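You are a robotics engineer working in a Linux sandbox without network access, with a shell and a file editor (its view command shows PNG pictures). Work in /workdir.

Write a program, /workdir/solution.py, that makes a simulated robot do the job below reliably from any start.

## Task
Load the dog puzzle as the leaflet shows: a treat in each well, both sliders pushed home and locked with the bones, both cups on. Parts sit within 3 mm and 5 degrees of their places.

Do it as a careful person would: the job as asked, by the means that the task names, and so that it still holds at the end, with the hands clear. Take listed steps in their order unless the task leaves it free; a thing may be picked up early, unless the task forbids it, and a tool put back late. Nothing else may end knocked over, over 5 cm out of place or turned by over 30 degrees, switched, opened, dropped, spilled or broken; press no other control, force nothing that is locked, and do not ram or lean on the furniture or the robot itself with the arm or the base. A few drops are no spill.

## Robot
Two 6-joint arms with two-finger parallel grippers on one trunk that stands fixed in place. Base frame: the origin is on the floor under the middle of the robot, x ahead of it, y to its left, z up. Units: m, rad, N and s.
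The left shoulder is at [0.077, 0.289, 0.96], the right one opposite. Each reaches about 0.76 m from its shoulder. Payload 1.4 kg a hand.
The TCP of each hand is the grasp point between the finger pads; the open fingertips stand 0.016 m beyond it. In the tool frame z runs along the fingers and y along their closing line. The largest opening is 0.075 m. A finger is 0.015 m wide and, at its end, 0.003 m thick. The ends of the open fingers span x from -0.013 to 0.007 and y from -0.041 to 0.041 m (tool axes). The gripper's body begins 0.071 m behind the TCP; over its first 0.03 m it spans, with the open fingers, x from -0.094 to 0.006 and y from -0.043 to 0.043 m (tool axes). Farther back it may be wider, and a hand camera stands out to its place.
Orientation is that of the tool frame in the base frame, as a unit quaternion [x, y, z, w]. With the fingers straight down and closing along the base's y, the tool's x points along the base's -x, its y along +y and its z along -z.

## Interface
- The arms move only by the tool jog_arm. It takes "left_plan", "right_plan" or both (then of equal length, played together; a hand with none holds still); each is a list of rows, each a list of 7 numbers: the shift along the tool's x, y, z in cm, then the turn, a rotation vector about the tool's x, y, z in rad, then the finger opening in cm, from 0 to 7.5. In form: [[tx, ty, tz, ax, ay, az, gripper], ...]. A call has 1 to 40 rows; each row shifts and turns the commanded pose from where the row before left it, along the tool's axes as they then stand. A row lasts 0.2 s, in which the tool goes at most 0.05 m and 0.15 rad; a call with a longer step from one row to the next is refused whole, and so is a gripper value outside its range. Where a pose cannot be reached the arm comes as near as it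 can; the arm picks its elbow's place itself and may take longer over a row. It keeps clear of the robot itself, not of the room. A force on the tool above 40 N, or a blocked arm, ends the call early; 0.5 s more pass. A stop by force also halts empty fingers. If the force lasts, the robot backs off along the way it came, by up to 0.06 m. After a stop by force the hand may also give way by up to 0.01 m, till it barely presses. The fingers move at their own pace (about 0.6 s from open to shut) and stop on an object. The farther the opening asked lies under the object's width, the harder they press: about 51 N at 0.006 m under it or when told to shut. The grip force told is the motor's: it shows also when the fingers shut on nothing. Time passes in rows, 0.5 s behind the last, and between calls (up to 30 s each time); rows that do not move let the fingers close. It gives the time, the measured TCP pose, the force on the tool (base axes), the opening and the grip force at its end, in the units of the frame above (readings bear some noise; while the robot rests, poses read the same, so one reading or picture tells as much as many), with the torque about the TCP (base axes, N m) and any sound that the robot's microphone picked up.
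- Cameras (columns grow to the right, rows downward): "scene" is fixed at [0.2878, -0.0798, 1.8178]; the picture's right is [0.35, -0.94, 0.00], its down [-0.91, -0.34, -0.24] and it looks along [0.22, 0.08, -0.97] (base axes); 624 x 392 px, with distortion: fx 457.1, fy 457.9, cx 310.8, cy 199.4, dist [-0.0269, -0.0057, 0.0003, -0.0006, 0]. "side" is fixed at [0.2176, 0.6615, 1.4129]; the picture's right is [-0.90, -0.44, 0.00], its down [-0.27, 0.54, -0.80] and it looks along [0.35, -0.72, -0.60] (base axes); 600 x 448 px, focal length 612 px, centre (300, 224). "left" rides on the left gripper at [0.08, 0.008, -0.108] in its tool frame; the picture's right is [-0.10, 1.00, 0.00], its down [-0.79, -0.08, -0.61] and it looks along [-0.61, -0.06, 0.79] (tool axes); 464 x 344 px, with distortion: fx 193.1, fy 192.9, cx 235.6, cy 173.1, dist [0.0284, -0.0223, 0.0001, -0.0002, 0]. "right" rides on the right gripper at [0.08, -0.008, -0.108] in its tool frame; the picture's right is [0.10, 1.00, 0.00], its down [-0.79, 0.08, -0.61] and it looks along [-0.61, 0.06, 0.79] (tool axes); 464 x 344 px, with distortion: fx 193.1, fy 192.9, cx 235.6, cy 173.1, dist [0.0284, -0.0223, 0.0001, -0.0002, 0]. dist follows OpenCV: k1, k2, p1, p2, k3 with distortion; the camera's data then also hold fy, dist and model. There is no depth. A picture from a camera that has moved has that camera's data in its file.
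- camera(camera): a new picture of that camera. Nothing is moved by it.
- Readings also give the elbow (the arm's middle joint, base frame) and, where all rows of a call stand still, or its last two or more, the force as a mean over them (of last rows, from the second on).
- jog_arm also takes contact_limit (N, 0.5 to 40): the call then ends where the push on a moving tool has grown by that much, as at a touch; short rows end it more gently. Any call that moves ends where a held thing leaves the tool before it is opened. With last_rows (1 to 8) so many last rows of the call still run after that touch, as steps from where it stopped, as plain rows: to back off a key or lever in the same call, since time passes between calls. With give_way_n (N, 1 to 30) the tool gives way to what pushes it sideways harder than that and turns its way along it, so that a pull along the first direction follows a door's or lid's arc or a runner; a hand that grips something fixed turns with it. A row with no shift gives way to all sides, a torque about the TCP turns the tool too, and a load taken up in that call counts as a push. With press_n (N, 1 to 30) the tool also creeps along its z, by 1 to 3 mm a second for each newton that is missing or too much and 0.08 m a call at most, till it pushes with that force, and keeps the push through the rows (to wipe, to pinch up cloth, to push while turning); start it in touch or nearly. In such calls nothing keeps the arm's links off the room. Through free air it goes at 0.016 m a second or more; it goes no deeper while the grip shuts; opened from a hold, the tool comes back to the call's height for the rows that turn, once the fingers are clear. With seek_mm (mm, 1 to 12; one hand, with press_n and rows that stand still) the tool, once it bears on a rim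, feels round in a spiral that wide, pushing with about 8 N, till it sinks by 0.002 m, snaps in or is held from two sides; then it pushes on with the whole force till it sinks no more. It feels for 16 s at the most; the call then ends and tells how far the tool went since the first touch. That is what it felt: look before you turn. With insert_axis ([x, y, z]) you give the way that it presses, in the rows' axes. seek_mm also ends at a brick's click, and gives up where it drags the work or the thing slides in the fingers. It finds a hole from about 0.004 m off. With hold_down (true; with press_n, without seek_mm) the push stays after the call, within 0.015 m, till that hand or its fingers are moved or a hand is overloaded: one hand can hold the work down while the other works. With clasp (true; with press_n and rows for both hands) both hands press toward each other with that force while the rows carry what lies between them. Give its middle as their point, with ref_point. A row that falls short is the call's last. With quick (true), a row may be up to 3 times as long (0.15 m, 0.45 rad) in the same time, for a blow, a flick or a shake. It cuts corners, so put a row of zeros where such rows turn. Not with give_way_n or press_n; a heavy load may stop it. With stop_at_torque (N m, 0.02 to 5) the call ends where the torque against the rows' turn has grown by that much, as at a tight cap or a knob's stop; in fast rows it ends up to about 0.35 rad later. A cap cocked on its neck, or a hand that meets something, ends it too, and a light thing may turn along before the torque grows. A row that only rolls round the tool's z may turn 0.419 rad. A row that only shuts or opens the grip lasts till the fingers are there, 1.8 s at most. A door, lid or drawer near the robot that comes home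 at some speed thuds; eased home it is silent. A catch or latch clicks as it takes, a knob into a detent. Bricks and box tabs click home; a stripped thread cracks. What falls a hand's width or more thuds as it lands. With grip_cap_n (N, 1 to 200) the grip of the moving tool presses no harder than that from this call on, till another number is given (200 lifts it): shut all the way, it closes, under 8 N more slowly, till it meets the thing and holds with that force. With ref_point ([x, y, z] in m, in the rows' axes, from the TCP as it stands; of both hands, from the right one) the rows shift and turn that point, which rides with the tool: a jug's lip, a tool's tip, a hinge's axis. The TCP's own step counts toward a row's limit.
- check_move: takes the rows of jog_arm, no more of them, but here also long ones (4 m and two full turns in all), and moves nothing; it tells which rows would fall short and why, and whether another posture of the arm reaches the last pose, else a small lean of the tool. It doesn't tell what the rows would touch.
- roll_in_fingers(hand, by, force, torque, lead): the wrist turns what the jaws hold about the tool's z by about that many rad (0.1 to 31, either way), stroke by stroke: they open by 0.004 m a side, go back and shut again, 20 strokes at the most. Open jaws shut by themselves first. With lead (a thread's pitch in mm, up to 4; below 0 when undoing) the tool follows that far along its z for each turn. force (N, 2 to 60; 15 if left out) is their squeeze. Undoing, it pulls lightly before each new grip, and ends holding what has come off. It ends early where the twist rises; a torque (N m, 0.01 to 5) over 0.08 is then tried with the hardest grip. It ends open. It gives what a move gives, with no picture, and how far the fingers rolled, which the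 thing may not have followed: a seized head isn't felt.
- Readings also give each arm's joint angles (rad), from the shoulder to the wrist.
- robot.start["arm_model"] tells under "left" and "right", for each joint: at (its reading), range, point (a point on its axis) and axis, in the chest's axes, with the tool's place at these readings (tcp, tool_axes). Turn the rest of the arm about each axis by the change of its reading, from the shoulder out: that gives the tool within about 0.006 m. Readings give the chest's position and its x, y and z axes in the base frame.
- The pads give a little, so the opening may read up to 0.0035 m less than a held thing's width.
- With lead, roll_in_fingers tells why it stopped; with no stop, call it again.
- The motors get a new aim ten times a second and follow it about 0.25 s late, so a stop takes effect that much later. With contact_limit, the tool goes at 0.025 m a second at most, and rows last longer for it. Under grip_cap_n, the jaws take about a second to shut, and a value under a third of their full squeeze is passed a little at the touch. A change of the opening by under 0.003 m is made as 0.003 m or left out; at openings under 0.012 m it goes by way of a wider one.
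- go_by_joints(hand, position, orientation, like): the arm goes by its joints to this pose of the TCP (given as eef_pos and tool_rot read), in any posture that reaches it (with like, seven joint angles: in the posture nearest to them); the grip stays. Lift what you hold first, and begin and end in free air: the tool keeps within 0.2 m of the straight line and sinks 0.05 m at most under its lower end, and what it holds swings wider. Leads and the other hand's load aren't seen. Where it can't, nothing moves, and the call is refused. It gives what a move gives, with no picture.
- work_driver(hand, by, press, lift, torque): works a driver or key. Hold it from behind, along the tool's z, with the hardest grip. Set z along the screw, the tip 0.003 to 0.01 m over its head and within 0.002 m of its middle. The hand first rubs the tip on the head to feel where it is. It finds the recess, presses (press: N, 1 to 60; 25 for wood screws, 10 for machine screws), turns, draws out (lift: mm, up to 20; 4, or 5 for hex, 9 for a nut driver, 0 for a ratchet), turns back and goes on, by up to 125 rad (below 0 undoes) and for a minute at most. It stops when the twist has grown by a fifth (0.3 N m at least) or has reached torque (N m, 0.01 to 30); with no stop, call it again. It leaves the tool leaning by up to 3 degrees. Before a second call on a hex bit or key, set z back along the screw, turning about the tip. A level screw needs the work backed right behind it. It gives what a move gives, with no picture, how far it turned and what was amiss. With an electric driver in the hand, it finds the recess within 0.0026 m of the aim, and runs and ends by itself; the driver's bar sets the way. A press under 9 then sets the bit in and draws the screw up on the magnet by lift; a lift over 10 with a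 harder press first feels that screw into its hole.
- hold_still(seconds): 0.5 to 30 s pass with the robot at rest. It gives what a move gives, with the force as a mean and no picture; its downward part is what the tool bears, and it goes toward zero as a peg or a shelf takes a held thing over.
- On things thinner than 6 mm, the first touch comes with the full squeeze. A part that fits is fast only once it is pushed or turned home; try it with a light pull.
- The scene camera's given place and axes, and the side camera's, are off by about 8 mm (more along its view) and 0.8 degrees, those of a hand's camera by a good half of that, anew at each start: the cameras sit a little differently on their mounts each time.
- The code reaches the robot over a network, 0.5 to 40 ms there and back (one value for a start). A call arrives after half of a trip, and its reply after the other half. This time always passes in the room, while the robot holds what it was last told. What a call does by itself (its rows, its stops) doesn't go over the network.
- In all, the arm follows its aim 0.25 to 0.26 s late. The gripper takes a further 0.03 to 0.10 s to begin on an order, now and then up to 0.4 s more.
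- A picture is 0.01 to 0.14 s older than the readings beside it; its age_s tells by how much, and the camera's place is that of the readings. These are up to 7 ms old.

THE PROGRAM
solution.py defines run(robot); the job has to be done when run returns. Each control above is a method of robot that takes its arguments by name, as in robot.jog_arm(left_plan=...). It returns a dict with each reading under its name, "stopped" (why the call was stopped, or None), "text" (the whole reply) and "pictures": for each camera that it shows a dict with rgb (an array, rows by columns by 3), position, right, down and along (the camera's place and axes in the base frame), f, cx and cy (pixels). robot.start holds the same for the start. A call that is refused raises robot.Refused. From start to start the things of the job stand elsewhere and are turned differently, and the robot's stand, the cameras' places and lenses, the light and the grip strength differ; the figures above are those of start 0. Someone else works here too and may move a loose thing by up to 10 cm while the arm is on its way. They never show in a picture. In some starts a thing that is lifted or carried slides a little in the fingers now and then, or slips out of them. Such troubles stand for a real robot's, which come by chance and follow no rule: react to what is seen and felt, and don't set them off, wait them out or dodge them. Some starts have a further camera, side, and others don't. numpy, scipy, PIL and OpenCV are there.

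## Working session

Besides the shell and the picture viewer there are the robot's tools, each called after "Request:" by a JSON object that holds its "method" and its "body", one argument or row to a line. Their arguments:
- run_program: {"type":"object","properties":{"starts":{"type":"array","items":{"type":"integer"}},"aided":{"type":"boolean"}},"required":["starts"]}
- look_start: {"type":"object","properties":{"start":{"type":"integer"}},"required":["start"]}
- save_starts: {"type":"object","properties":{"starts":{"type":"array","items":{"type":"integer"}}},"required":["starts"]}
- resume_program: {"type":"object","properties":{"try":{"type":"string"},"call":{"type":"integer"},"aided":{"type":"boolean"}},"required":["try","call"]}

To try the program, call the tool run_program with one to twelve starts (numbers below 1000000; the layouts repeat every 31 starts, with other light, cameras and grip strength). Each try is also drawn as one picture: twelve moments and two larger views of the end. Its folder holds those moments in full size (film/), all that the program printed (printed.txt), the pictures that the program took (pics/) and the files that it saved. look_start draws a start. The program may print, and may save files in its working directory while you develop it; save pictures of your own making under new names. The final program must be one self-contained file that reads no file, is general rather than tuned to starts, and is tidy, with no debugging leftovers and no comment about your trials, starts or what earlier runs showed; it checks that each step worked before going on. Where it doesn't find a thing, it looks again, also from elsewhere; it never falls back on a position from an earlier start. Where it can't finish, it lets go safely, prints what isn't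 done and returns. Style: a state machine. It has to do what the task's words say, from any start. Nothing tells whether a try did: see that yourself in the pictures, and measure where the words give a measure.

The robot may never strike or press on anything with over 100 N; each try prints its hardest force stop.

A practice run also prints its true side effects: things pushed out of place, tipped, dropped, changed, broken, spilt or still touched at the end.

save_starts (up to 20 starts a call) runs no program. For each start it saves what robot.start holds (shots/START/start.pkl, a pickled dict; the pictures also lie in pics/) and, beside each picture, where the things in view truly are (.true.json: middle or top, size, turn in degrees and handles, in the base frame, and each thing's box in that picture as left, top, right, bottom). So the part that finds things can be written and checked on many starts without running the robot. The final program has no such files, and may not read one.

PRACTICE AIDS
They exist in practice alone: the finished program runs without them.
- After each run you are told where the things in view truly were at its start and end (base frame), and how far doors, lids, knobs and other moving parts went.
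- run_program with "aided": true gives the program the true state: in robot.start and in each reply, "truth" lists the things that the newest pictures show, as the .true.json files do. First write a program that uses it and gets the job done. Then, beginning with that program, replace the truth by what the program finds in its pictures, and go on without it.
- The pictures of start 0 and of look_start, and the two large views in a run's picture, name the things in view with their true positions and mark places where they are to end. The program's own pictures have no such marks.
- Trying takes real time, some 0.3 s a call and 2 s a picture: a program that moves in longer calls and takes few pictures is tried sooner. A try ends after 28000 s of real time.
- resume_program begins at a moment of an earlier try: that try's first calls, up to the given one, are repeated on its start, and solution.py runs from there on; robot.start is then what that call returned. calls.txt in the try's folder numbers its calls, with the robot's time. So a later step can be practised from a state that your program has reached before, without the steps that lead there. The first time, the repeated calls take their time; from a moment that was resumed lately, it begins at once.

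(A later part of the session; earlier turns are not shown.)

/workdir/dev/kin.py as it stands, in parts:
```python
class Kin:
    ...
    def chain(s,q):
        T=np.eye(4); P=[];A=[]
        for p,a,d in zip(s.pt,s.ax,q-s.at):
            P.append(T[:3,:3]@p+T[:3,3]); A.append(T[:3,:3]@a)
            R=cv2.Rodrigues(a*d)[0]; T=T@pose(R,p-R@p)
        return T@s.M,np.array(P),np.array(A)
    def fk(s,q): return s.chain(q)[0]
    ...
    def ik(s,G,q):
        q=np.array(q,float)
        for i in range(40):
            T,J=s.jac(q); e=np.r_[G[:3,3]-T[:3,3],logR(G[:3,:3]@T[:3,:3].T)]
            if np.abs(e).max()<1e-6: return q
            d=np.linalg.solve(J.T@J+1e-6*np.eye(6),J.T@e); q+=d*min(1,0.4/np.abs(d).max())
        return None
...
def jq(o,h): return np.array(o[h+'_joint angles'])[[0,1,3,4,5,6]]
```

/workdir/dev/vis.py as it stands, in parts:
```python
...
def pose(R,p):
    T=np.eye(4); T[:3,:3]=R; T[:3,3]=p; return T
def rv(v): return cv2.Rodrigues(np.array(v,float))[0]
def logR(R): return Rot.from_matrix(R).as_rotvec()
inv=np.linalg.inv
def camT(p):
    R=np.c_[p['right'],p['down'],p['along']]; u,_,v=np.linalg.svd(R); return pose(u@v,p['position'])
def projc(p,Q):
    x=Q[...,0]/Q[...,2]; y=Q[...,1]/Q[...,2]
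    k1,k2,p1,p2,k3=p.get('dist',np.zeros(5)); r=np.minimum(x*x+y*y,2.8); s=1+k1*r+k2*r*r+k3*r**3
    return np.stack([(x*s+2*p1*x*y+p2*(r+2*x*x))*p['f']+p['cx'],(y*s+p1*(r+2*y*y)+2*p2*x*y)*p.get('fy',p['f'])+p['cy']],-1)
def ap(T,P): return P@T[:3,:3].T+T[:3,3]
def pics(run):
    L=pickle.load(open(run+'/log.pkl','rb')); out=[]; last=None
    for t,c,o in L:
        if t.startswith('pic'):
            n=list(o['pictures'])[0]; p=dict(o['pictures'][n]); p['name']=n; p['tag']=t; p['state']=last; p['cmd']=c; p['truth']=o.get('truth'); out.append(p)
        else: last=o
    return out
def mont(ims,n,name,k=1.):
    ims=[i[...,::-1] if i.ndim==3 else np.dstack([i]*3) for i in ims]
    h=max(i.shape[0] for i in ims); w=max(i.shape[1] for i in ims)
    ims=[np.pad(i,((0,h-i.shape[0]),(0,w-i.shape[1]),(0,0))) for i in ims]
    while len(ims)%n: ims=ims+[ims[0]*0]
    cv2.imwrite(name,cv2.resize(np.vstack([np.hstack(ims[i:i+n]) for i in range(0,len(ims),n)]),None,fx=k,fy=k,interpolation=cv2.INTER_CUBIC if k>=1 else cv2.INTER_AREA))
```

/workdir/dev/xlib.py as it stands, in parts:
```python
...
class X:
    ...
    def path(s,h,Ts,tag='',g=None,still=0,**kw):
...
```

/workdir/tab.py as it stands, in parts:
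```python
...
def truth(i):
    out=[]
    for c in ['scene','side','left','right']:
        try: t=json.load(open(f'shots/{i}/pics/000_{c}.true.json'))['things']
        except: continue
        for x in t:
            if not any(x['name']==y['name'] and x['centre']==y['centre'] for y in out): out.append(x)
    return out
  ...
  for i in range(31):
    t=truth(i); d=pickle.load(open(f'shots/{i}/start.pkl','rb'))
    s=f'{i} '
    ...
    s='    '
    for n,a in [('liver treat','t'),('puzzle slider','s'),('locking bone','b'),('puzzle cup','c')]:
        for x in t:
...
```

```bash
cd /workdir
cd dev; cat > a4.py <<'E'
from vis import *
exec(open('kin.py').read())
np.set_printoptions(linewidth=220,suppress=True,precision=2)
g,V=pickle.load(open('ba.pkl','rb'))
def ex(x): return pose(rv(x[:3]),x[3:])
for run in ('005_start8','005_start9','005_start15'):
    st=pickle.load(open(f'../runs/{run}/log.pkl','rb'))[0][2]
    print(run,[ (i,p['state']['clock']) for i,(p,p2) in enumerate(zip(V[1:],V)) if p['run']==p2['run']==run and not np.allclose(p['B'],p2['B'])])
    for h in ('left','right'):
        K=Kin(st,h); U=[p for p in V if p['run']==run and p['name']==h and p['n']>250 and p['m']<.25 and 'board' in p['tag']]
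        M=[pose(Rot.from_quat(p['state'][h+'_tool_rot']).as_matrix(),p['state'][h+'_eef_pos']) for p in U]
        Cs=np.array([inv(m)@camT(p) for m,p in zip(M,U)]); C=pose(Rot.from_matrix(Cs[:,:3,:3]).mean().as_matrix(),Cs[:,:3,3].mean(0))
        M=[camT(p)@inv(C) for p in U]; Q=[K.ik(m,jq(p['state'],h)) for m,p in zip(M,U)]
        Tt=[p['B']@inv(p['T'])@inv(C) for p in U]
        E=np.array([np.r_[np.degrees(logR(t[:3,:3]@m[:3,:3].T)),(t-m)[:3,3]*1000] for t,m in zip(Tt,M)])
        print(h,len(U),'mount',(C[:3,3]*1000),np.round(logR(C[:3,:3]),4).tolist(),Cs[:,:3,3].std(0)*1000); print('  err mean',E.mean(0),'std',E.std(0))
        def res(x,mode):
            o=[]
            for q,p in zip(Q,U):
                T,P,A=K.chain(q); dq=x[:6].copy()
                if mode>=1:
                    rr=lambda a:np.hypot(*(a-P[0])[:2])
                    hand=(P[5]+T[:3,3])/2
                    dq[1]+=x[18]*(rr(P[3])+.5*rr(hand)+rr(P[2])-.9); dq[2]+=x[19]*(rr(P[3])+.5*rr(hand)-1.5*rr(P[2])-.35)
                    dq[3]+=x[20]*np.cross(hand-P[3],[0,0,-1])@A[3]*5; dq[4]+=x[21]*np.cross(hand-P[4],[0,0,-1])@A[4]*5
                if mode>=2:
                    dq+=x[22:28]*np.tanh((K.ik(p['cmd'][h],q)-q)/.004)
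                m=K.fk(q+dq); t=p['B']@ex(x[12:18])@inv(p['T'])@inv(ex(x[6:12])@C)
                o.append(np.r_[np.degrees(logR(t[:3,:3]@m[:3,:3].T))*3,(t-m)[:3,3]*1000])
            return np.r_[np.ravel(o),x/np.r_[[.03]*6,[.008]*3,[.004]*3,.001,.001,.01,.0005,.0005,.0002,[.05]*10]*.4]
        for mode in (0,1):
            s=least_squares(res,np.zeros(28),args=(mode,),x_scale=.01,max_nfev=6); r=s.fun[:-28].reshape(-1,6)/[3,3,3,1,1,1]
            print('  mode',mode,'res',r.std(0),'dq',np.degrees(s.x[:6]),'mount',np.degrees(s.x[6:9]),s.x[9:12]*1000,'B',s.x[12:18]*1000,np.degrees(s.x[18:22]))
E
time python3 a4.py
```

```text
005_start8 []
left 30 mount [  80.02    7.03 -107.35] [-0.4961, -0.5486, 1.6017] [0.7  0.37 0.23]
  err mean [ 0.42  1.93  0.94  1.88  1.38 -3.98] std [0.6  0.29 0.28 3.15 4.53 1.64]
  mode 0 res [0.24 0.22 0.22 1.03 2.1  0.47] dq [-0.91  0.35  0.2   1.99 -0.56  0.72] mount [ 0.03 -0.28 -0.03] [-5.09 -1.88  0.04] B [-6.76 -4.19  9.41 -3.36 -7.83  0.25] [0. 0. 0. 0.]
  mode 1 res [0.21 0.23 0.22 0.79 1.85 0.4 ] dq [-0.87 -0.38  0.55  1.97 -0.4   0.7 ] mount [ 0.16 -0.16 -0.04] [-4.75 -2.18  3.41] B [-5.49 -4.26  8.65 -3.74 -8.69  0.22] [0.51 6.94 1.16 1.88]
right 14 mount [  80.15   -8.14 -107.76] [-0.5332, -0.4843, 1.4163] [0.33 0.5  0.17]
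  err mean [-4.07  1.85 -0.84  2.03 -8.84 -6.06] std [0.33 0.46 0.26 2.74 3.88 3.24]
  mode 0 res [0.14 0.18 0.18 1.58 1.54 1.19] dq [-0.29  2.47 -2.21  3.84  2.39  0.87] mount [-0.66 -0.03  0.05] [ 2.92  1.63 -7.24] B [ -0.06   3.24 -15.34   4.38  -4.54   0.09] [0. 0. 0. 0.]
  mode 1 res [0.14 0.13 0.18 1.57 1.61 0.7 ] dq [-0.32  2.67 -2.81  3.81  2.31  0.75] mount [-0.68  0.08  0.04] [ 3.4   1.71 -6.52] B [  1.     4.18 -13.4    3.54  -3.68  -0.08] [-1.7   4.78  0.77  1.39]
005_start9 []
left 30 mount [  80.07    8.79 -107.02] [-0.4965, -0.5479, 1.6019] [1.02 0.8  0.26]
  err mean [-1.22 -1.59  0.73  0.1  -5.11 -0.57] std [0.28 0.3  0.24 4.26 2.7  2.68]
  mode 0 res [0.15 0.13 0.19 1.06 1.7  0.87] dq [-0.12 -0.28  1.44 -2.59 -0.81  1.19] mount [-0.26 -0.05 -0.07] [-1.59 -4.83 -2.24] B [-10.78  -3.06   7.36   0.88   1.28  -0.01] [0. 0. 0. 0.]
  mode 1 res [0.13 0.18 0.19 0.8  1.42 0.69] dq [-0.08 -1.17  2.19 -2.63 -0.75  1.1 ] mount [-0.34  0.07 -0.05] [-1.88 -4.8   0.55] B [-9.92 -1.06  5.15 -0.2  -0.36  0.27] [1.15 7.76 0.02 0.44]
right 18 mount [  79.52   -7.34 -107.22] [-0.5327, -0.484, 1.4157] [0.7  0.41 0.25]
  err mean [ -1.72   1.36  -1.25   3.66  -6.33 -12.19] std [0.32 0.23 0.17 2.4  2.12 1.65]
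  mode 0 res [0.14 0.11 0.14 0.85 1.75 0.61] dq [-0.59  1.16 -0.76  1.75  0.39  0.52] mount [-0.17  0.19  0.06] [ 0.72 -2.19  4.58] B [-3.78  2.97 -0.09  1.88 -2.52  0.13] [0. 0. 0. 0.]
  mode 1 res [0.13 0.12 0.14 0.8  1.67 0.57] dq [-0.59  0.89 -0.74  1.49  0.37  0.45] mount [-0.13  0.24  0.05] [ 0.9  -2.27  6.07] B [-2.63  3.08  1.4   1.85 -2.47  0.06] [-0.48  5.09  0.92  0.19]
005_start15 [(196, 16.1)]
left 24 mount [  79.3     8.14 -106.91] [-0.4961, -0.5481, 1.603] [0.64 0.66 0.21]
  err mean [  1.5    3.68  -0.78   0.01   5.72 -13.22] std [0.94 0.32 0.2  2.39 4.67 3.28]
  mode 0 res [0.18 0.18 0.21 1.   1.8  0.98] dq [-1.22  0.68  0.13  3.3  -0.58 -0.83] mount [ 0.36 -0.12  0.06] [ 0.85 -0.77  8.06] B [ 6.94 -3.4  19.07  8.28 -6.57  0.23] [0. 0. 0. 0.]
  mode 1 res [0.21 0.14 0.2  0.73 1.67 0.78] dq [-1.19  0.5  -0.29  3.42 -0.53 -1.06] mount [ 0.32 -0.13  0.07] [ 0.65 -0.7  10.01] B [ 6.67 -0.75 14.34  7.41 -6.21 -0.03] [-0.86 10.88  1.33 -0.47]
right 20 mount [  79.44   -8.07 -107.25] [-0.5332, -0.4844, 1.4167] [0.45 0.7  0.22]
  err mean [-0.7   1.61 -2.36 -0.38 -7.9  -4.52] std [0.39 0.38 0.15 2.26 2.2  1.1 ]
  mode 0 res [0.15 0.15 0.16 1.02 1.47 0.66] dq [-0.51  0.89 -0.41  1.58  0.23  2.31] mount [-0.13 -0.28  0.18] [ 1.02 -3.46 -2.76] B [ 0.24 -3.35 -9.33  1.62  1.08  0.24] [0. 0. 0. 0.]
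  mode 1 res [0.12 0.13 0.16 1.   1.4  0.65] dq [-0.5   0.53 -0.42  1.45  0.24  2.22] mount [-0.12 -0.2   0.19] [ 1.26 -3.4  -0.92] B [ 0.48 -2.37 -7.84  1.73  1.17  0.16] [-0.35  6.21  0.73  0.99]
real	0m13.668s
user	0m13.250s
sys	0m0.480s
```

```bash
cd /workdir
cd dev; cat > a5.py <<'E'
from vis import *
exec(open('kin.py').read())
np.set_printoptions(linewidth=220,suppress=True,precision=2)
g,V=pickle.load(open('ba.pkl','rb'))
def ex(x): return pose(rv(x[:3]),x[3:])
for run in ('005_start8','005_start9','005_start15'):
    st=pickle.load(open(f'../runs/{run}/log.pkl','rb'))[0][2]
    for h in ('left','right'):
        K=Kin(st,h); A=[p for p in V if p['run']==run and p['name']==h]
        C=inv(pose(Rot.from_quat(st[h+'_tool_rot']).as_matrix(),st[h+'_eef_pos']))@camT(st['pictures'][h])
        for p in A: p['q']=K.ik(camT(p)@inv(C),jq(p['state'],h))
        for p,p0 in zip(A[1:],A): p['dq']=p['q']-p0['q']
        U=[p for p in A[1:] if p['n']>250 and p['m']<.25 and 'board' in p['tag']]
        def err(x,p,mode):
            q=p['q'];T,P,A=K.chain(q); dq=x[:6].copy()
            rr=lambda a:np.hypot(*(a-P[0])[:2])
            hand=(P[5]+T[:3,3])/2
            dq[1]+=x[18]*(rr(P[3])+.5*rr(hand)+rr(P[2])-.9); dq[2]+=x[19]*(rr(P[3])+.5*rr(hand)-1.5*rr(P[2])-.35)
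            dq[3]+=x[20]*np.cross(hand-P[3],[0,0,-1])@A[3]*5; dq[4]+=x[21]*np.cross(hand-P[4],[0,0,-1])@A[4]*5
            if mode>=2: dq+=x[22:28]*np.tanh(p['dq']/.01)
            m=K.fk(q+dq); t=p['B']@ex(x[12:18])@inv(p['T'])@inv(ex(x[6:12])@C)
            return np.r_[np.degrees(logR(t[:3,:3]@m[:3,:3].T))*3,(t-m)[:3,3]*1000],t,q+dq
        def res(x,mode): return np.r_[np.ravel([err(x,p,mode)[0] for p in U]),x/np.r_[[.03]*6,[.008]*3,[.004]*3,.005,.005,.01,.005,.005,.005,[.05]*10]*.4]
        for mode in (1,2):
            s=least_squares(res,np.zeros(28),args=(mode,),x_scale=.01,max_nfev=6); r=s.fun[:-28].reshape(-1,6)/[3,3,3,1,1,1]
            print(run,h,mode,'res',r.std(0),'dq',np.degrees(s.x[:6]),'\n    mount',np.degrees(s.x[6:9]),s.x[9:12]*1000,'B',s.x[12:18]*1000,np.degrees(s.x[18:22]),'play',s.x[22:]*1000)
        if h=='left' and run=='005_start9':
            for p in A:
                if 'ramp' in p['tag']:
                    e,t,q=err(s.x,p,1); print(p['tag'][-5:],(p['q']*1000).round(0),e/[3,3,3,1,1,1],((K.ik(t,q)-q)*1000).round(0),(camT(p)@inv(C))[:3,3]*1000-np.array(p['state']['left_eef_pos'])*1000)
E
time python3 a5.py
```

```text
005_start8 left 1 res [0.18 0.31 0.21 0.61 1.24 0.49] dq [-0.61 -0.31  0.73  2.92 -0.5   0.74] 
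    mount [ 0.21 -0.16 -0.01] [-4.76 -2.04  1.67] B [-23.53   0.09   3.6   -3.93 -15.74   1.22] [1.95 2.89 1.45 2.5 ] play [0. 0. 0. 0. 0. 0.]
005_start8 left 2 res [0.17 0.25 0.14 0.46 0.79 0.43] dq [-0.56 -0.01  0.34  2.96 -0.49  0.77] 
    mount [ 0.17 -0.19 -0.05] [-5.26 -1.97  0.64] B [-21.47  -0.22   4.26  -2.81 -13.96   1.82] [1.64 2.94 0.9  1.56] play [-2.9  -1.22 -1.03 -1.79 -1.91 -2.4 ]
005_start8 right 1 res [0.12 0.13 0.18 1.24 1.28 0.56] dq [-0.26  0.93 -1.33  5.38  1.75  0.7 ] 
    mount [-0.66  0.    0.05] [ 2.88  1.58 -8.02] B [-19.56  -1.29  -9.4    8.58 -14.6    6.56] [0.58 2.34 0.59 2.01] play [0. 0. 0. 0. 0. 0.]
005_start8 right 2 res [0.11 0.12 0.14 0.52 0.55 0.42] dq [-0.26  1.72 -1.77  4.34  1.96  0.63] 
    mount [-0.68  0.08  0.03] [ 3.09  1.83 -7.36] B [ -8.88   3.39  -7.58   5.32 -10.2    3.16] [-0.68  2.62  0.73  1.97] play [-3.57  1.42  3.02  3.1  -0.91 -1.77]
005_start9 left 1 res [0.15 0.19 0.2  0.75 1.09 0.54] dq [ 0.   -0.57  1.3  -1.18 -0.99  1.11] 
    mount [-0.36  0.01 -0.04] [-1.91 -4.65 -1.04] B [-27.58   4.62   3.07  -0.73  -4.17   1.35] [2.11 1.27 0.6  0.88] play [0. 0. 0. 0. 0. 0.]
005_start9 left 2 res [0.11 0.15 0.09 0.41 0.53 0.44] dq [ 0.09 -0.04  0.85 -1.55 -0.92  1.23] 
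    mount [-0.36 -0.02 -0.04] [-1.91 -4.24 -1.3 ] B [-23.33   2.51   3.52   1.17  -1.47  -0.23] [1.63 1.74 0.37 0.33] play [-3.24 -1.25 -0.68 -0.53 -1.28 -0.98]
ramp0 [ 467.  955.  963. 1112. 1584.  162.] [-0.3  -0.16  0.04 -0.01  1.66  0.26] [ -4. -11.  19. -13.  -4.  -3.] [-0.87  0.28 -0.16]
ramp0 [ 477.  957.  960. 1114. 1586.  160.] [-0.31 -0.18  0.07 -0.05  1.6   0.34] [ -4. -12.  20. -14.  -4.  -2.] [-0.62  0.01 -0.27]
ramp0 [ 472.  960.  956. 1118. 1585.  160.] [-0.26 -0.17 -0.21 -1.13 -0.35  0.26] [  1. -11.  20. -13.  -3.  -2.] [-0.93  0.04 -0.23]
ramp0 [ 466.  962.  952. 1123. 1585.  158.] [-0.25 -0.22 -0.21 -1.18 -0.33  0.22] [  1. -13.  22. -15.  -2.  -2.] [-0.68  0.07 -0.27]
ramp0 [ 455.  961.  954. 1125. 1586.  158.] [-0.24 -0.2  -0.24 -1.09 -0.44  0.2 ] [  1. -11.  20. -13.  -3.  -3.] [-0.64  0.01 -0.33]
ramp0 [ 447.  962.  959. 1119. 1586.  158.] [-0.21 -0.16 -0.23 -1.25 -0.43 -0.03] [  1. -11.  20. -13.  -2.  -2.] [-0.73  0.   -0.22]
ramp0 [ 452.  962.  956. 1128. 1587.  158.] [-0.26 -0.15  0.09 -0.05  1.5   0.11] [ -4. -10.  18. -12.  -3.  -2.] [-0.71  0.03 -0.05]
ramp0 [ 457.  962.  955. 1125. 1585.  156.] [-0.22 -0.12  0.07  0.12  1.67  0.01] [ -4.  -9.  16. -11.  -3.  -3.] [-0.98  0.2   0.06]
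ramp1 [ 459.  964.  965. 1120. 1586.  159.] [-0.22 -0.16  0.01  0.22  1.91  0.13] [ -4.  -9.  17. -12.  -3.  -4.] [-0.77  0.05 -0.26]
ramp1 [ 459.  973.  961. 1121. 1586.  159.] [-0.26 -0.2   0.02 -0.04  1.57  0.37] [ -4. -11.  19. -13.  -3.  -3.] [-1.04  0.   -0.32]
ramp1 [ 459.  974.  948. 1129. 1586.  158.] [-0.22 -0.11  0.01 -0.44  1.63 -0.28] [ -3. -11.  21. -14.  -3.  -3.] [-0.65  0.27 -0.04]
ramp1 [ 458.  969.  962. 1118. 1586.  158.] [-0.22 -0.1  -0.02 -0.63  1.13 -0.22] [ -2. -10.  20. -13.  -3.  -3.] [-0.81  0.09 -0.23]
ramp1 [ 459.  962.  964. 1117. 1586.  159.] [-0.23 -0.14  0.02 -0.24  1.41  0.04] [ -3. -10.  18. -12.  -3.  -3.] [-0.85  0.3  -0.24]
ramp1 [ 459.  955.  957. 1120. 1586.  159.] [-0.27 -0.13 -0.01  0.02  1.49  0.01] [ -4.  -9.  17. -12.  -4.  -4.] [-0.8   0.08 -0.35]
ramp1 [ 459.  954.  957. 1119. 1586.  159.] [-0.25 -0.12  0.01  0.    1.57  0.07] [ -4.  -9.  16. -11.  -3.  -3.] [-0.76  0.02 -0.4 ]
ramp1 [ 459.  962.  955. 1123. 1586.  159.] [-0.23 -0.11 -0.01 -0.39  0.95  0.04] [ -2.  -9.  17. -11.  -3.  -2.] [-0.8   0.19 -0.17]
ramp2 [ 459.  968.  966. 1121. 1585.  159.] [-0.22 -0.14 -0.04 -0.57  1.   -0.05] [ -2. -11.  20. -13.  -3.  -3.] [-0.71  0.36 -0.28]
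ramp2 [ 460.  968.  976. 1123. 1586.  159.] [-0.28 -0.26 -0.01 -0.42  0.97  0.41] [ -2. -13.  22. -15.  -3.  -2.] [-0.7   0.   -0.16]
ramp2 [ 458.  966.  967. 1122. 1585.  158.] [-0.24 -0.28 -0.12 -0.54  0.05  0.52] [ -0. -11.  19. -14.  -2.  -2.] [-0.9  -0.13 -0.5 ]
ramp2 [ 461.  965.  961. 1119. 1586.  160.] [-0.26 -0.13 -0.   -0.23  1.6   0.01] [ -4. -11.  20. -13.  -3.  -3.] [-0.79 -0.24  0.06]
ramp2 [ 460.  965.  949. 1124. 1586.  159.] [-0.27 -0.18 -0.03 -0.23  1.01  0.25] [ -3. -11.  19. -13.  -3.  -3.] [-0.56  0.32 -0.11]
ramp2 [ 460.  967.  935. 1126. 1586.  160.] [-0.24 -0.14 -0.07 -0.55  0.97  0.03] [ -2. -11.  20. -13.  -3.  -3.] [-0.9  -0.26 -0.24]
ramp2 [ 457.  966.  954. 1120. 1585.  159.] [-0.22 -0.19 -0.16 -0.94 -0.2  -0.01] [  1. -11.  19. -14.  -2.  -2.] [-0.82  0.03 -0.13]
ramp2 [ 460.  964.  958. 1122. 1586.  160.] [-0.21 -0.07 -0.05 -0.43  1.21 -0.1 ] [ -3.  -9.  17. -11.  -3.  -3.] [-0.88  0.21 -0.25]
ramp3 [ 459.  968.  948. 1141. 1585.  159.] [-0.26 -0.22 -0.08 -0.55  0.67  0.28] [ -1. -12.  21. -14.  -3.  -3.] [-0.72  0.22 -0.5 ]
ramp3 [ 462.  967.  957. 1150. 1586.  160.] [-0.32 -0.24 -0.    0.    1.68  0.1 ] [ -4. -13.  23. -16.  -3.  -4.] [-0.68 -0.04  0.01]
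ramp3 [ 461.  964.  959. 1138. 1586.  159.] [-0.23 -0.2  -0.03 -0.36  1.16  0.15] [ -2. -11.  20. -14.  -2.  -3.] [-0.75  0.11 -0.31]
ramp3 [ 462.  962.  969. 1119. 1586.  160.] [-0.22 -0.17  0.03  0.02  1.56  0.35] [ -4. -10.  17. -11.  -2.  -3.] [-0.99  0.13 -0.42]
ramp3 [ 461.  965.  958. 1113. 1586.  160.] [-0.26 -0.19 -0.04 -0.47  1.33  0.36] [ -3. -13.  22. -14.  -3.  -3.] [-0.52 -0.27 -0.07]
ramp3 [ 461.  962.  955. 1097. 1586.  160.] [-0.24 -0.15 -0.01 -0.06  1.38  0.21] [ -3. -10.  17. -12.  -3.  -3.] [-0.81 -0.02 -0.14]
ramp3 [ 460.  963.  956. 1105. 1586.  160.] [-0.22 -0.11 -0.08 -0.4   0.67  0.03] [ -2.  -8.  15. -10.  -3.  -3.] [-0.92 -0.16 -0.24]
ramp3 [ 460.  964.  956. 1122. 1586.  160.] [-0.25 -0.15 -0.1  -0.66  0.69  0.12] [ -1. -11.  20. -13.  -3.  -3.] [-0.6  -0.29 -0.  ]
ramp4 [ 460.  965.  956. 1123. 1598.  160.] [-0.29 -0.15 -0.07 -0.63  0.89  0.33] [ -2. -12.  21. -13.  -4.  -3.] [-0.54  0.06 -0.32]
ramp4 [ 459.  963.  962. 1120. 1607.  159.] [-0.28 -0.09 -0.12 -0.65  0.16 -0.1 ] [ -1.  -8.  16. -11.  -4.  -3.] [-1.01  0.22 -0.27]
ramp4 [ 462.  963.  967. 1118. 1606.  160.] [-0.23 -0.12  0.02 -0.26  1.5  -0.06] [ -3. -10.  19. -12.  -3.  -3.] [-0.74  0.16 -0.27]
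ramp4 [ 459.  966.  951. 1128. 1591.  159.] [-0.15 -0.26 -0.14 -0.6   0.41  0.29] [ -0. -11.  20. -14.  -1.  -3.] [-1.01 -0.35 -0.22]
ramp4 [ 461.  965.  952. 1127. 1580.  160.] [-0.19 -0.17 -0.06 -0.28  1.3   0.23] [ -3. -10.  18. -12.  -2.  -3.] [-0.68  0.15 -0.26]
ramp4 [ 463.  965.  948. 1129. 1565.  160.] [-0.2  -0.16  0.04  0.07  1.8  -0.27] [ -4.  -9.  19. -13.  -2.  -3.] [-0.68  0.18 -0.16]
ramp4 [ 462.  966.  947. 1129. 1572.  160.] [-0.28 -0.15 -0.04 -0.32  1.11  0.13] [ -3. -11.  19. -13.  -3.  -3.] [-0.88 -0.26  0.01]
ramp4 [ 458.  964.  949. 1127. 1581.  159.] [-0.27 -0.11 -0.24 -1.34 -0.61 -0.14] [  1. -10.  19. -13.  -4.  -2.] [-0.6   0.01 -0.22]
ramp5 [ 460.  965.  949. 1127. 1586.  172.] [-0.22 -0.18 -0.14 -0.71  0.6   0.1 ] [ -1. -11.  20. -14.  -2.  -3.] [-0.84 -0.07 -0.07]
ramp5 [ 461.  965.  959. 1124. 1586.  181.] [-0.24 -0.18 -0.14 -0.52  0.85  0.11] [ -2. -11.  20. -14.  -3.  -4.] [-0.78 -0.15 -0.09]
ramp5 [ 460.  962.  967. 1116. 1585.  174.] [-0.25 -0.14 -0.07 -0.43  0.57  0.06] [ -2.  -9.  16. -11.  -3.  -2.] [-0.85  0.17 -0.05]
ramp5 [ 460.  960.  973. 1111. 1585.  165.] [-0.21 -0.2  -0.11 -0.8   0.23  0.25] [ -0. -11.  19. -13.  -2.  -2.] [-1.03 -0.29 -0.06]
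ramp5 [ 460.  962.  953. 1127. 1585.  147.] [-0.26 -0.17 -0.12 -0.63  0.4   0.17] [ -1. -11.  19. -13.  -3.  -3.] [-0.79 -0.16 -0.04]
ramp5 [ 461.  960.  969. 1117. 1585.  134.] [-0.21 -0.17 -0.06 -0.54  0.63  0.09] [ -1. -10.  18. -12.  -2.  -2.] [-0.94  0.22 -0.43]
ramp5 [ 461.  961.  969. 1115. 1586.  141.] [-0.27 -0.13 -0.12 -0.71  1.02  0.11] [ -2. -12.  21. -13.  -4.  -4.] [-0.71 -0.21 -0.06]
ramp5 [ 461.  966.  960. 1122. 1586.  154.] [-0.28 -0.19 -0.09 -0.45  1.08  0.04] [ -2. -12.  22. -15.  -3.  -4.] [-0.86  0.04  0.18]
005_start9 right 1 res [0.18 0.16 0.14 0.6  1.29 0.55] dq [-0.67  0.1  -0.31  2.84  0.08  0.57] 
    mount [-0.14  0.24  0.06] [ 0.42 -2.44  2.58] B [-17.81  -0.45  -0.38   5.37  -8.4    6.66] [0.99 1.55 0.61 0.39] play [0. 0. 0. 0. 0. 0.]
005_start9 right 2 res [0.16 0.14 0.12 0.54 0.83 0.38] dq [-0.52  0.8  -0.76  2.25  0.13  0.77] 
    mount [-0.13  0.16  0.08] [ 0.7  -2.75  4.08] B [-12.28   3.7   -2.13   2.35  -5.44   2.72] [ 0.29  0.88  0.78 -0.83] play [-2.85 -0.88 -0.71 -0.29 -2.65 -1.03]
005_start15 left 1 res [0.12 0.15 0.22 0.69 0.92 0.56] dq [-0.86  0.32  0.85  3.92 -0.76 -1.01] 
    mount [ 0.33 -0.09  0.08] [ 0.72 -0.34  9.14] B [ -1.43 -22.42   8.76  17.63  -8.81  -1.5 ] [0.63 9.18 1.28 1.09] play [0. 0. 0. 0. 0. 0.]
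005_start15 left 2 res [0.09 0.11 0.1  0.57 0.69 0.5 ] dq [-0.73  0.57  0.4   4.12 -0.77 -0.92] 
    mount [ 0.34 -0.14  0.07] [ 0.2  -0.28  7.34] B [ -0.8  -21.73   8.9   16.61  -7.49   0.5 ] [0.54 7.32 1.11 0.54] play [-2.83 -1.29 -1.39 -0.9  -1.55 -1.12]
005_start15 right 1 res [0.13 0.17 0.16 0.81 0.94 0.72] dq [-0.37 -1.17  0.05  3.38  0.11  2.16] 
    mount [-0.12 -0.18  0.19] [ 0.58 -3.34 -4.14] B [  3.42 -11.42  -3.76   9.3    3.85  14.48] [1.77 0.3  0.94 1.31] play [0. 0. 0. 0. 0. 0.]
005_start15 right 2 res [0.11 0.12 0.09 0.36 0.6  0.53] dq [-0.4  -0.09 -0.49  2.47 -0.09  2.25] 
    mount [-0.09 -0.22  0.19] [ 0.7  -3.32 -2.72] B [-2.65 -8.52 -4.65  5.29  0.44  7.75] [1.2  1.15 1.1  0.87] play [-2.8  -1.4  -0.28  0.07 -1.58 -1.39]
real	0m16.453s
user	0m15.814s
sys	0m0.570s
```

```bash
cd /workdir
cd dev; cat > a6.py <<'E'
from vis import *
P=pics('../runs/004_start8')
def crop(p,x,y,r,s=360):
    im=p['rgb'] if isinstance(p,dict) else p
    return cv2.resize(cv2.getRectSubPix(im,(2*r,2*r),(x,y)),(s,s),interpolation=cv2.INTER_CUBIC)
s0=pickle.load(open('../shots/0/start.pkl','rb'))['pictures']['side']
mont([crop(P[25],352,52,50),crop(P[24],190,72,48),crop(P[26],333,86,60),crop(P[22],136,56,28),
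 crop(s0,272,210,45),crop(s0,330,238,38),crop(s0,415,225,55),crop(P[26],236,146,36),
 crop(P[6],238,175,40),crop(P[2],310,180,50),crop(P[21],212,200,36),crop(P[24],402,162,24)],4,'../v/a.png')
E
python3 a6.py
```

```text
(no output)
```

View /workdir/v/a.png

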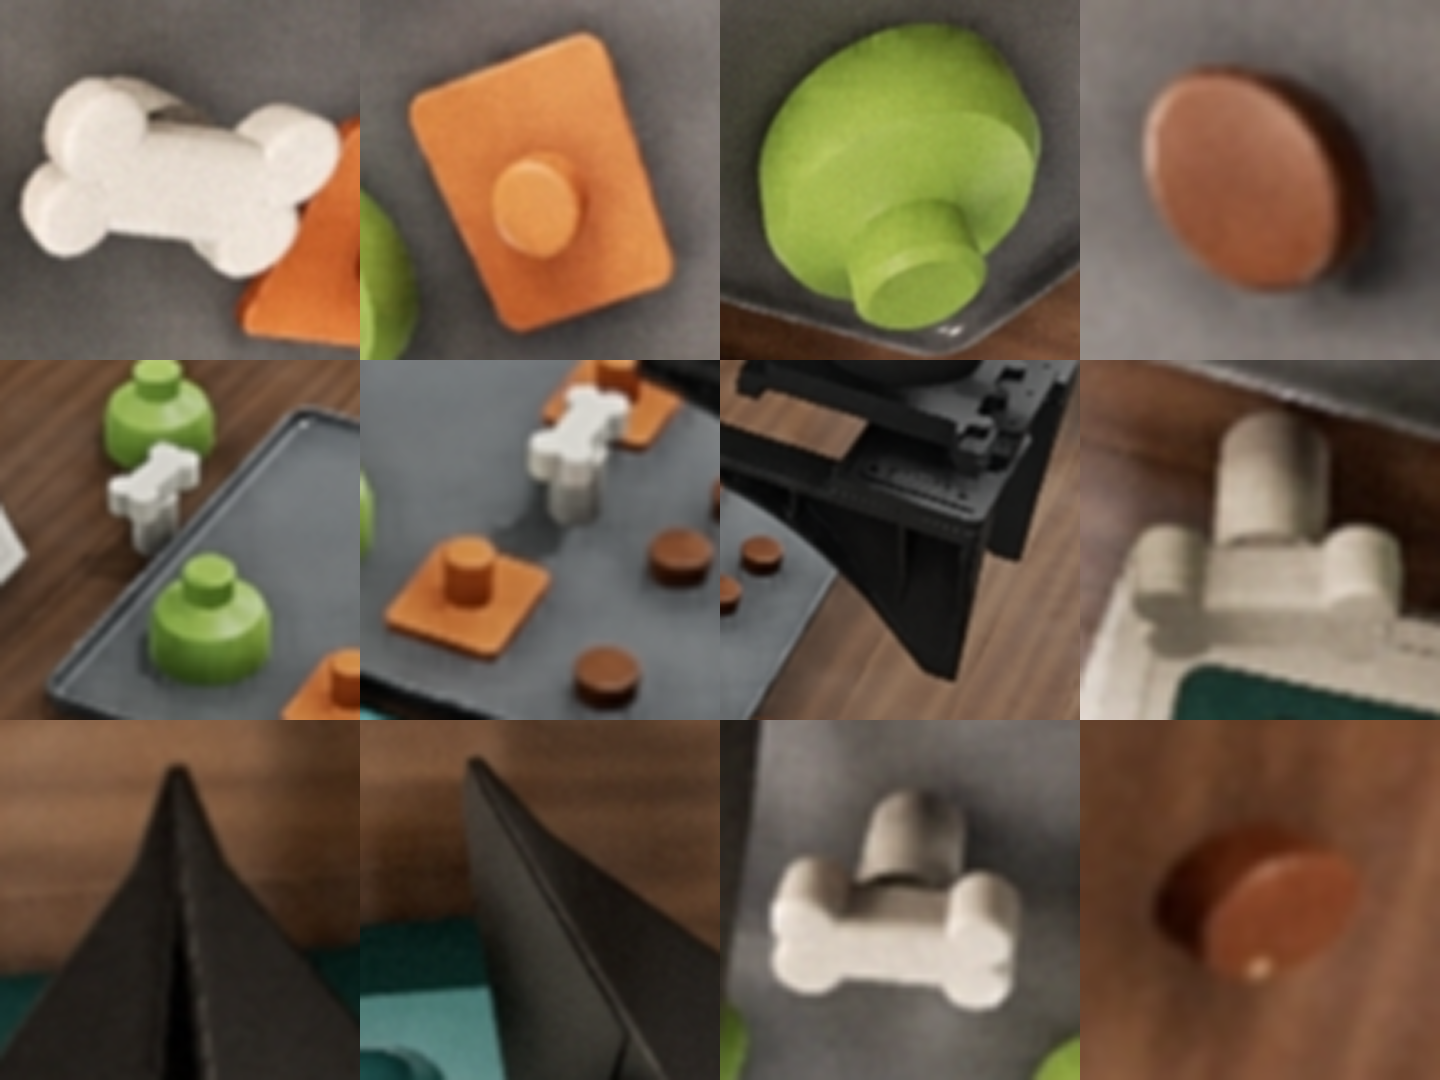

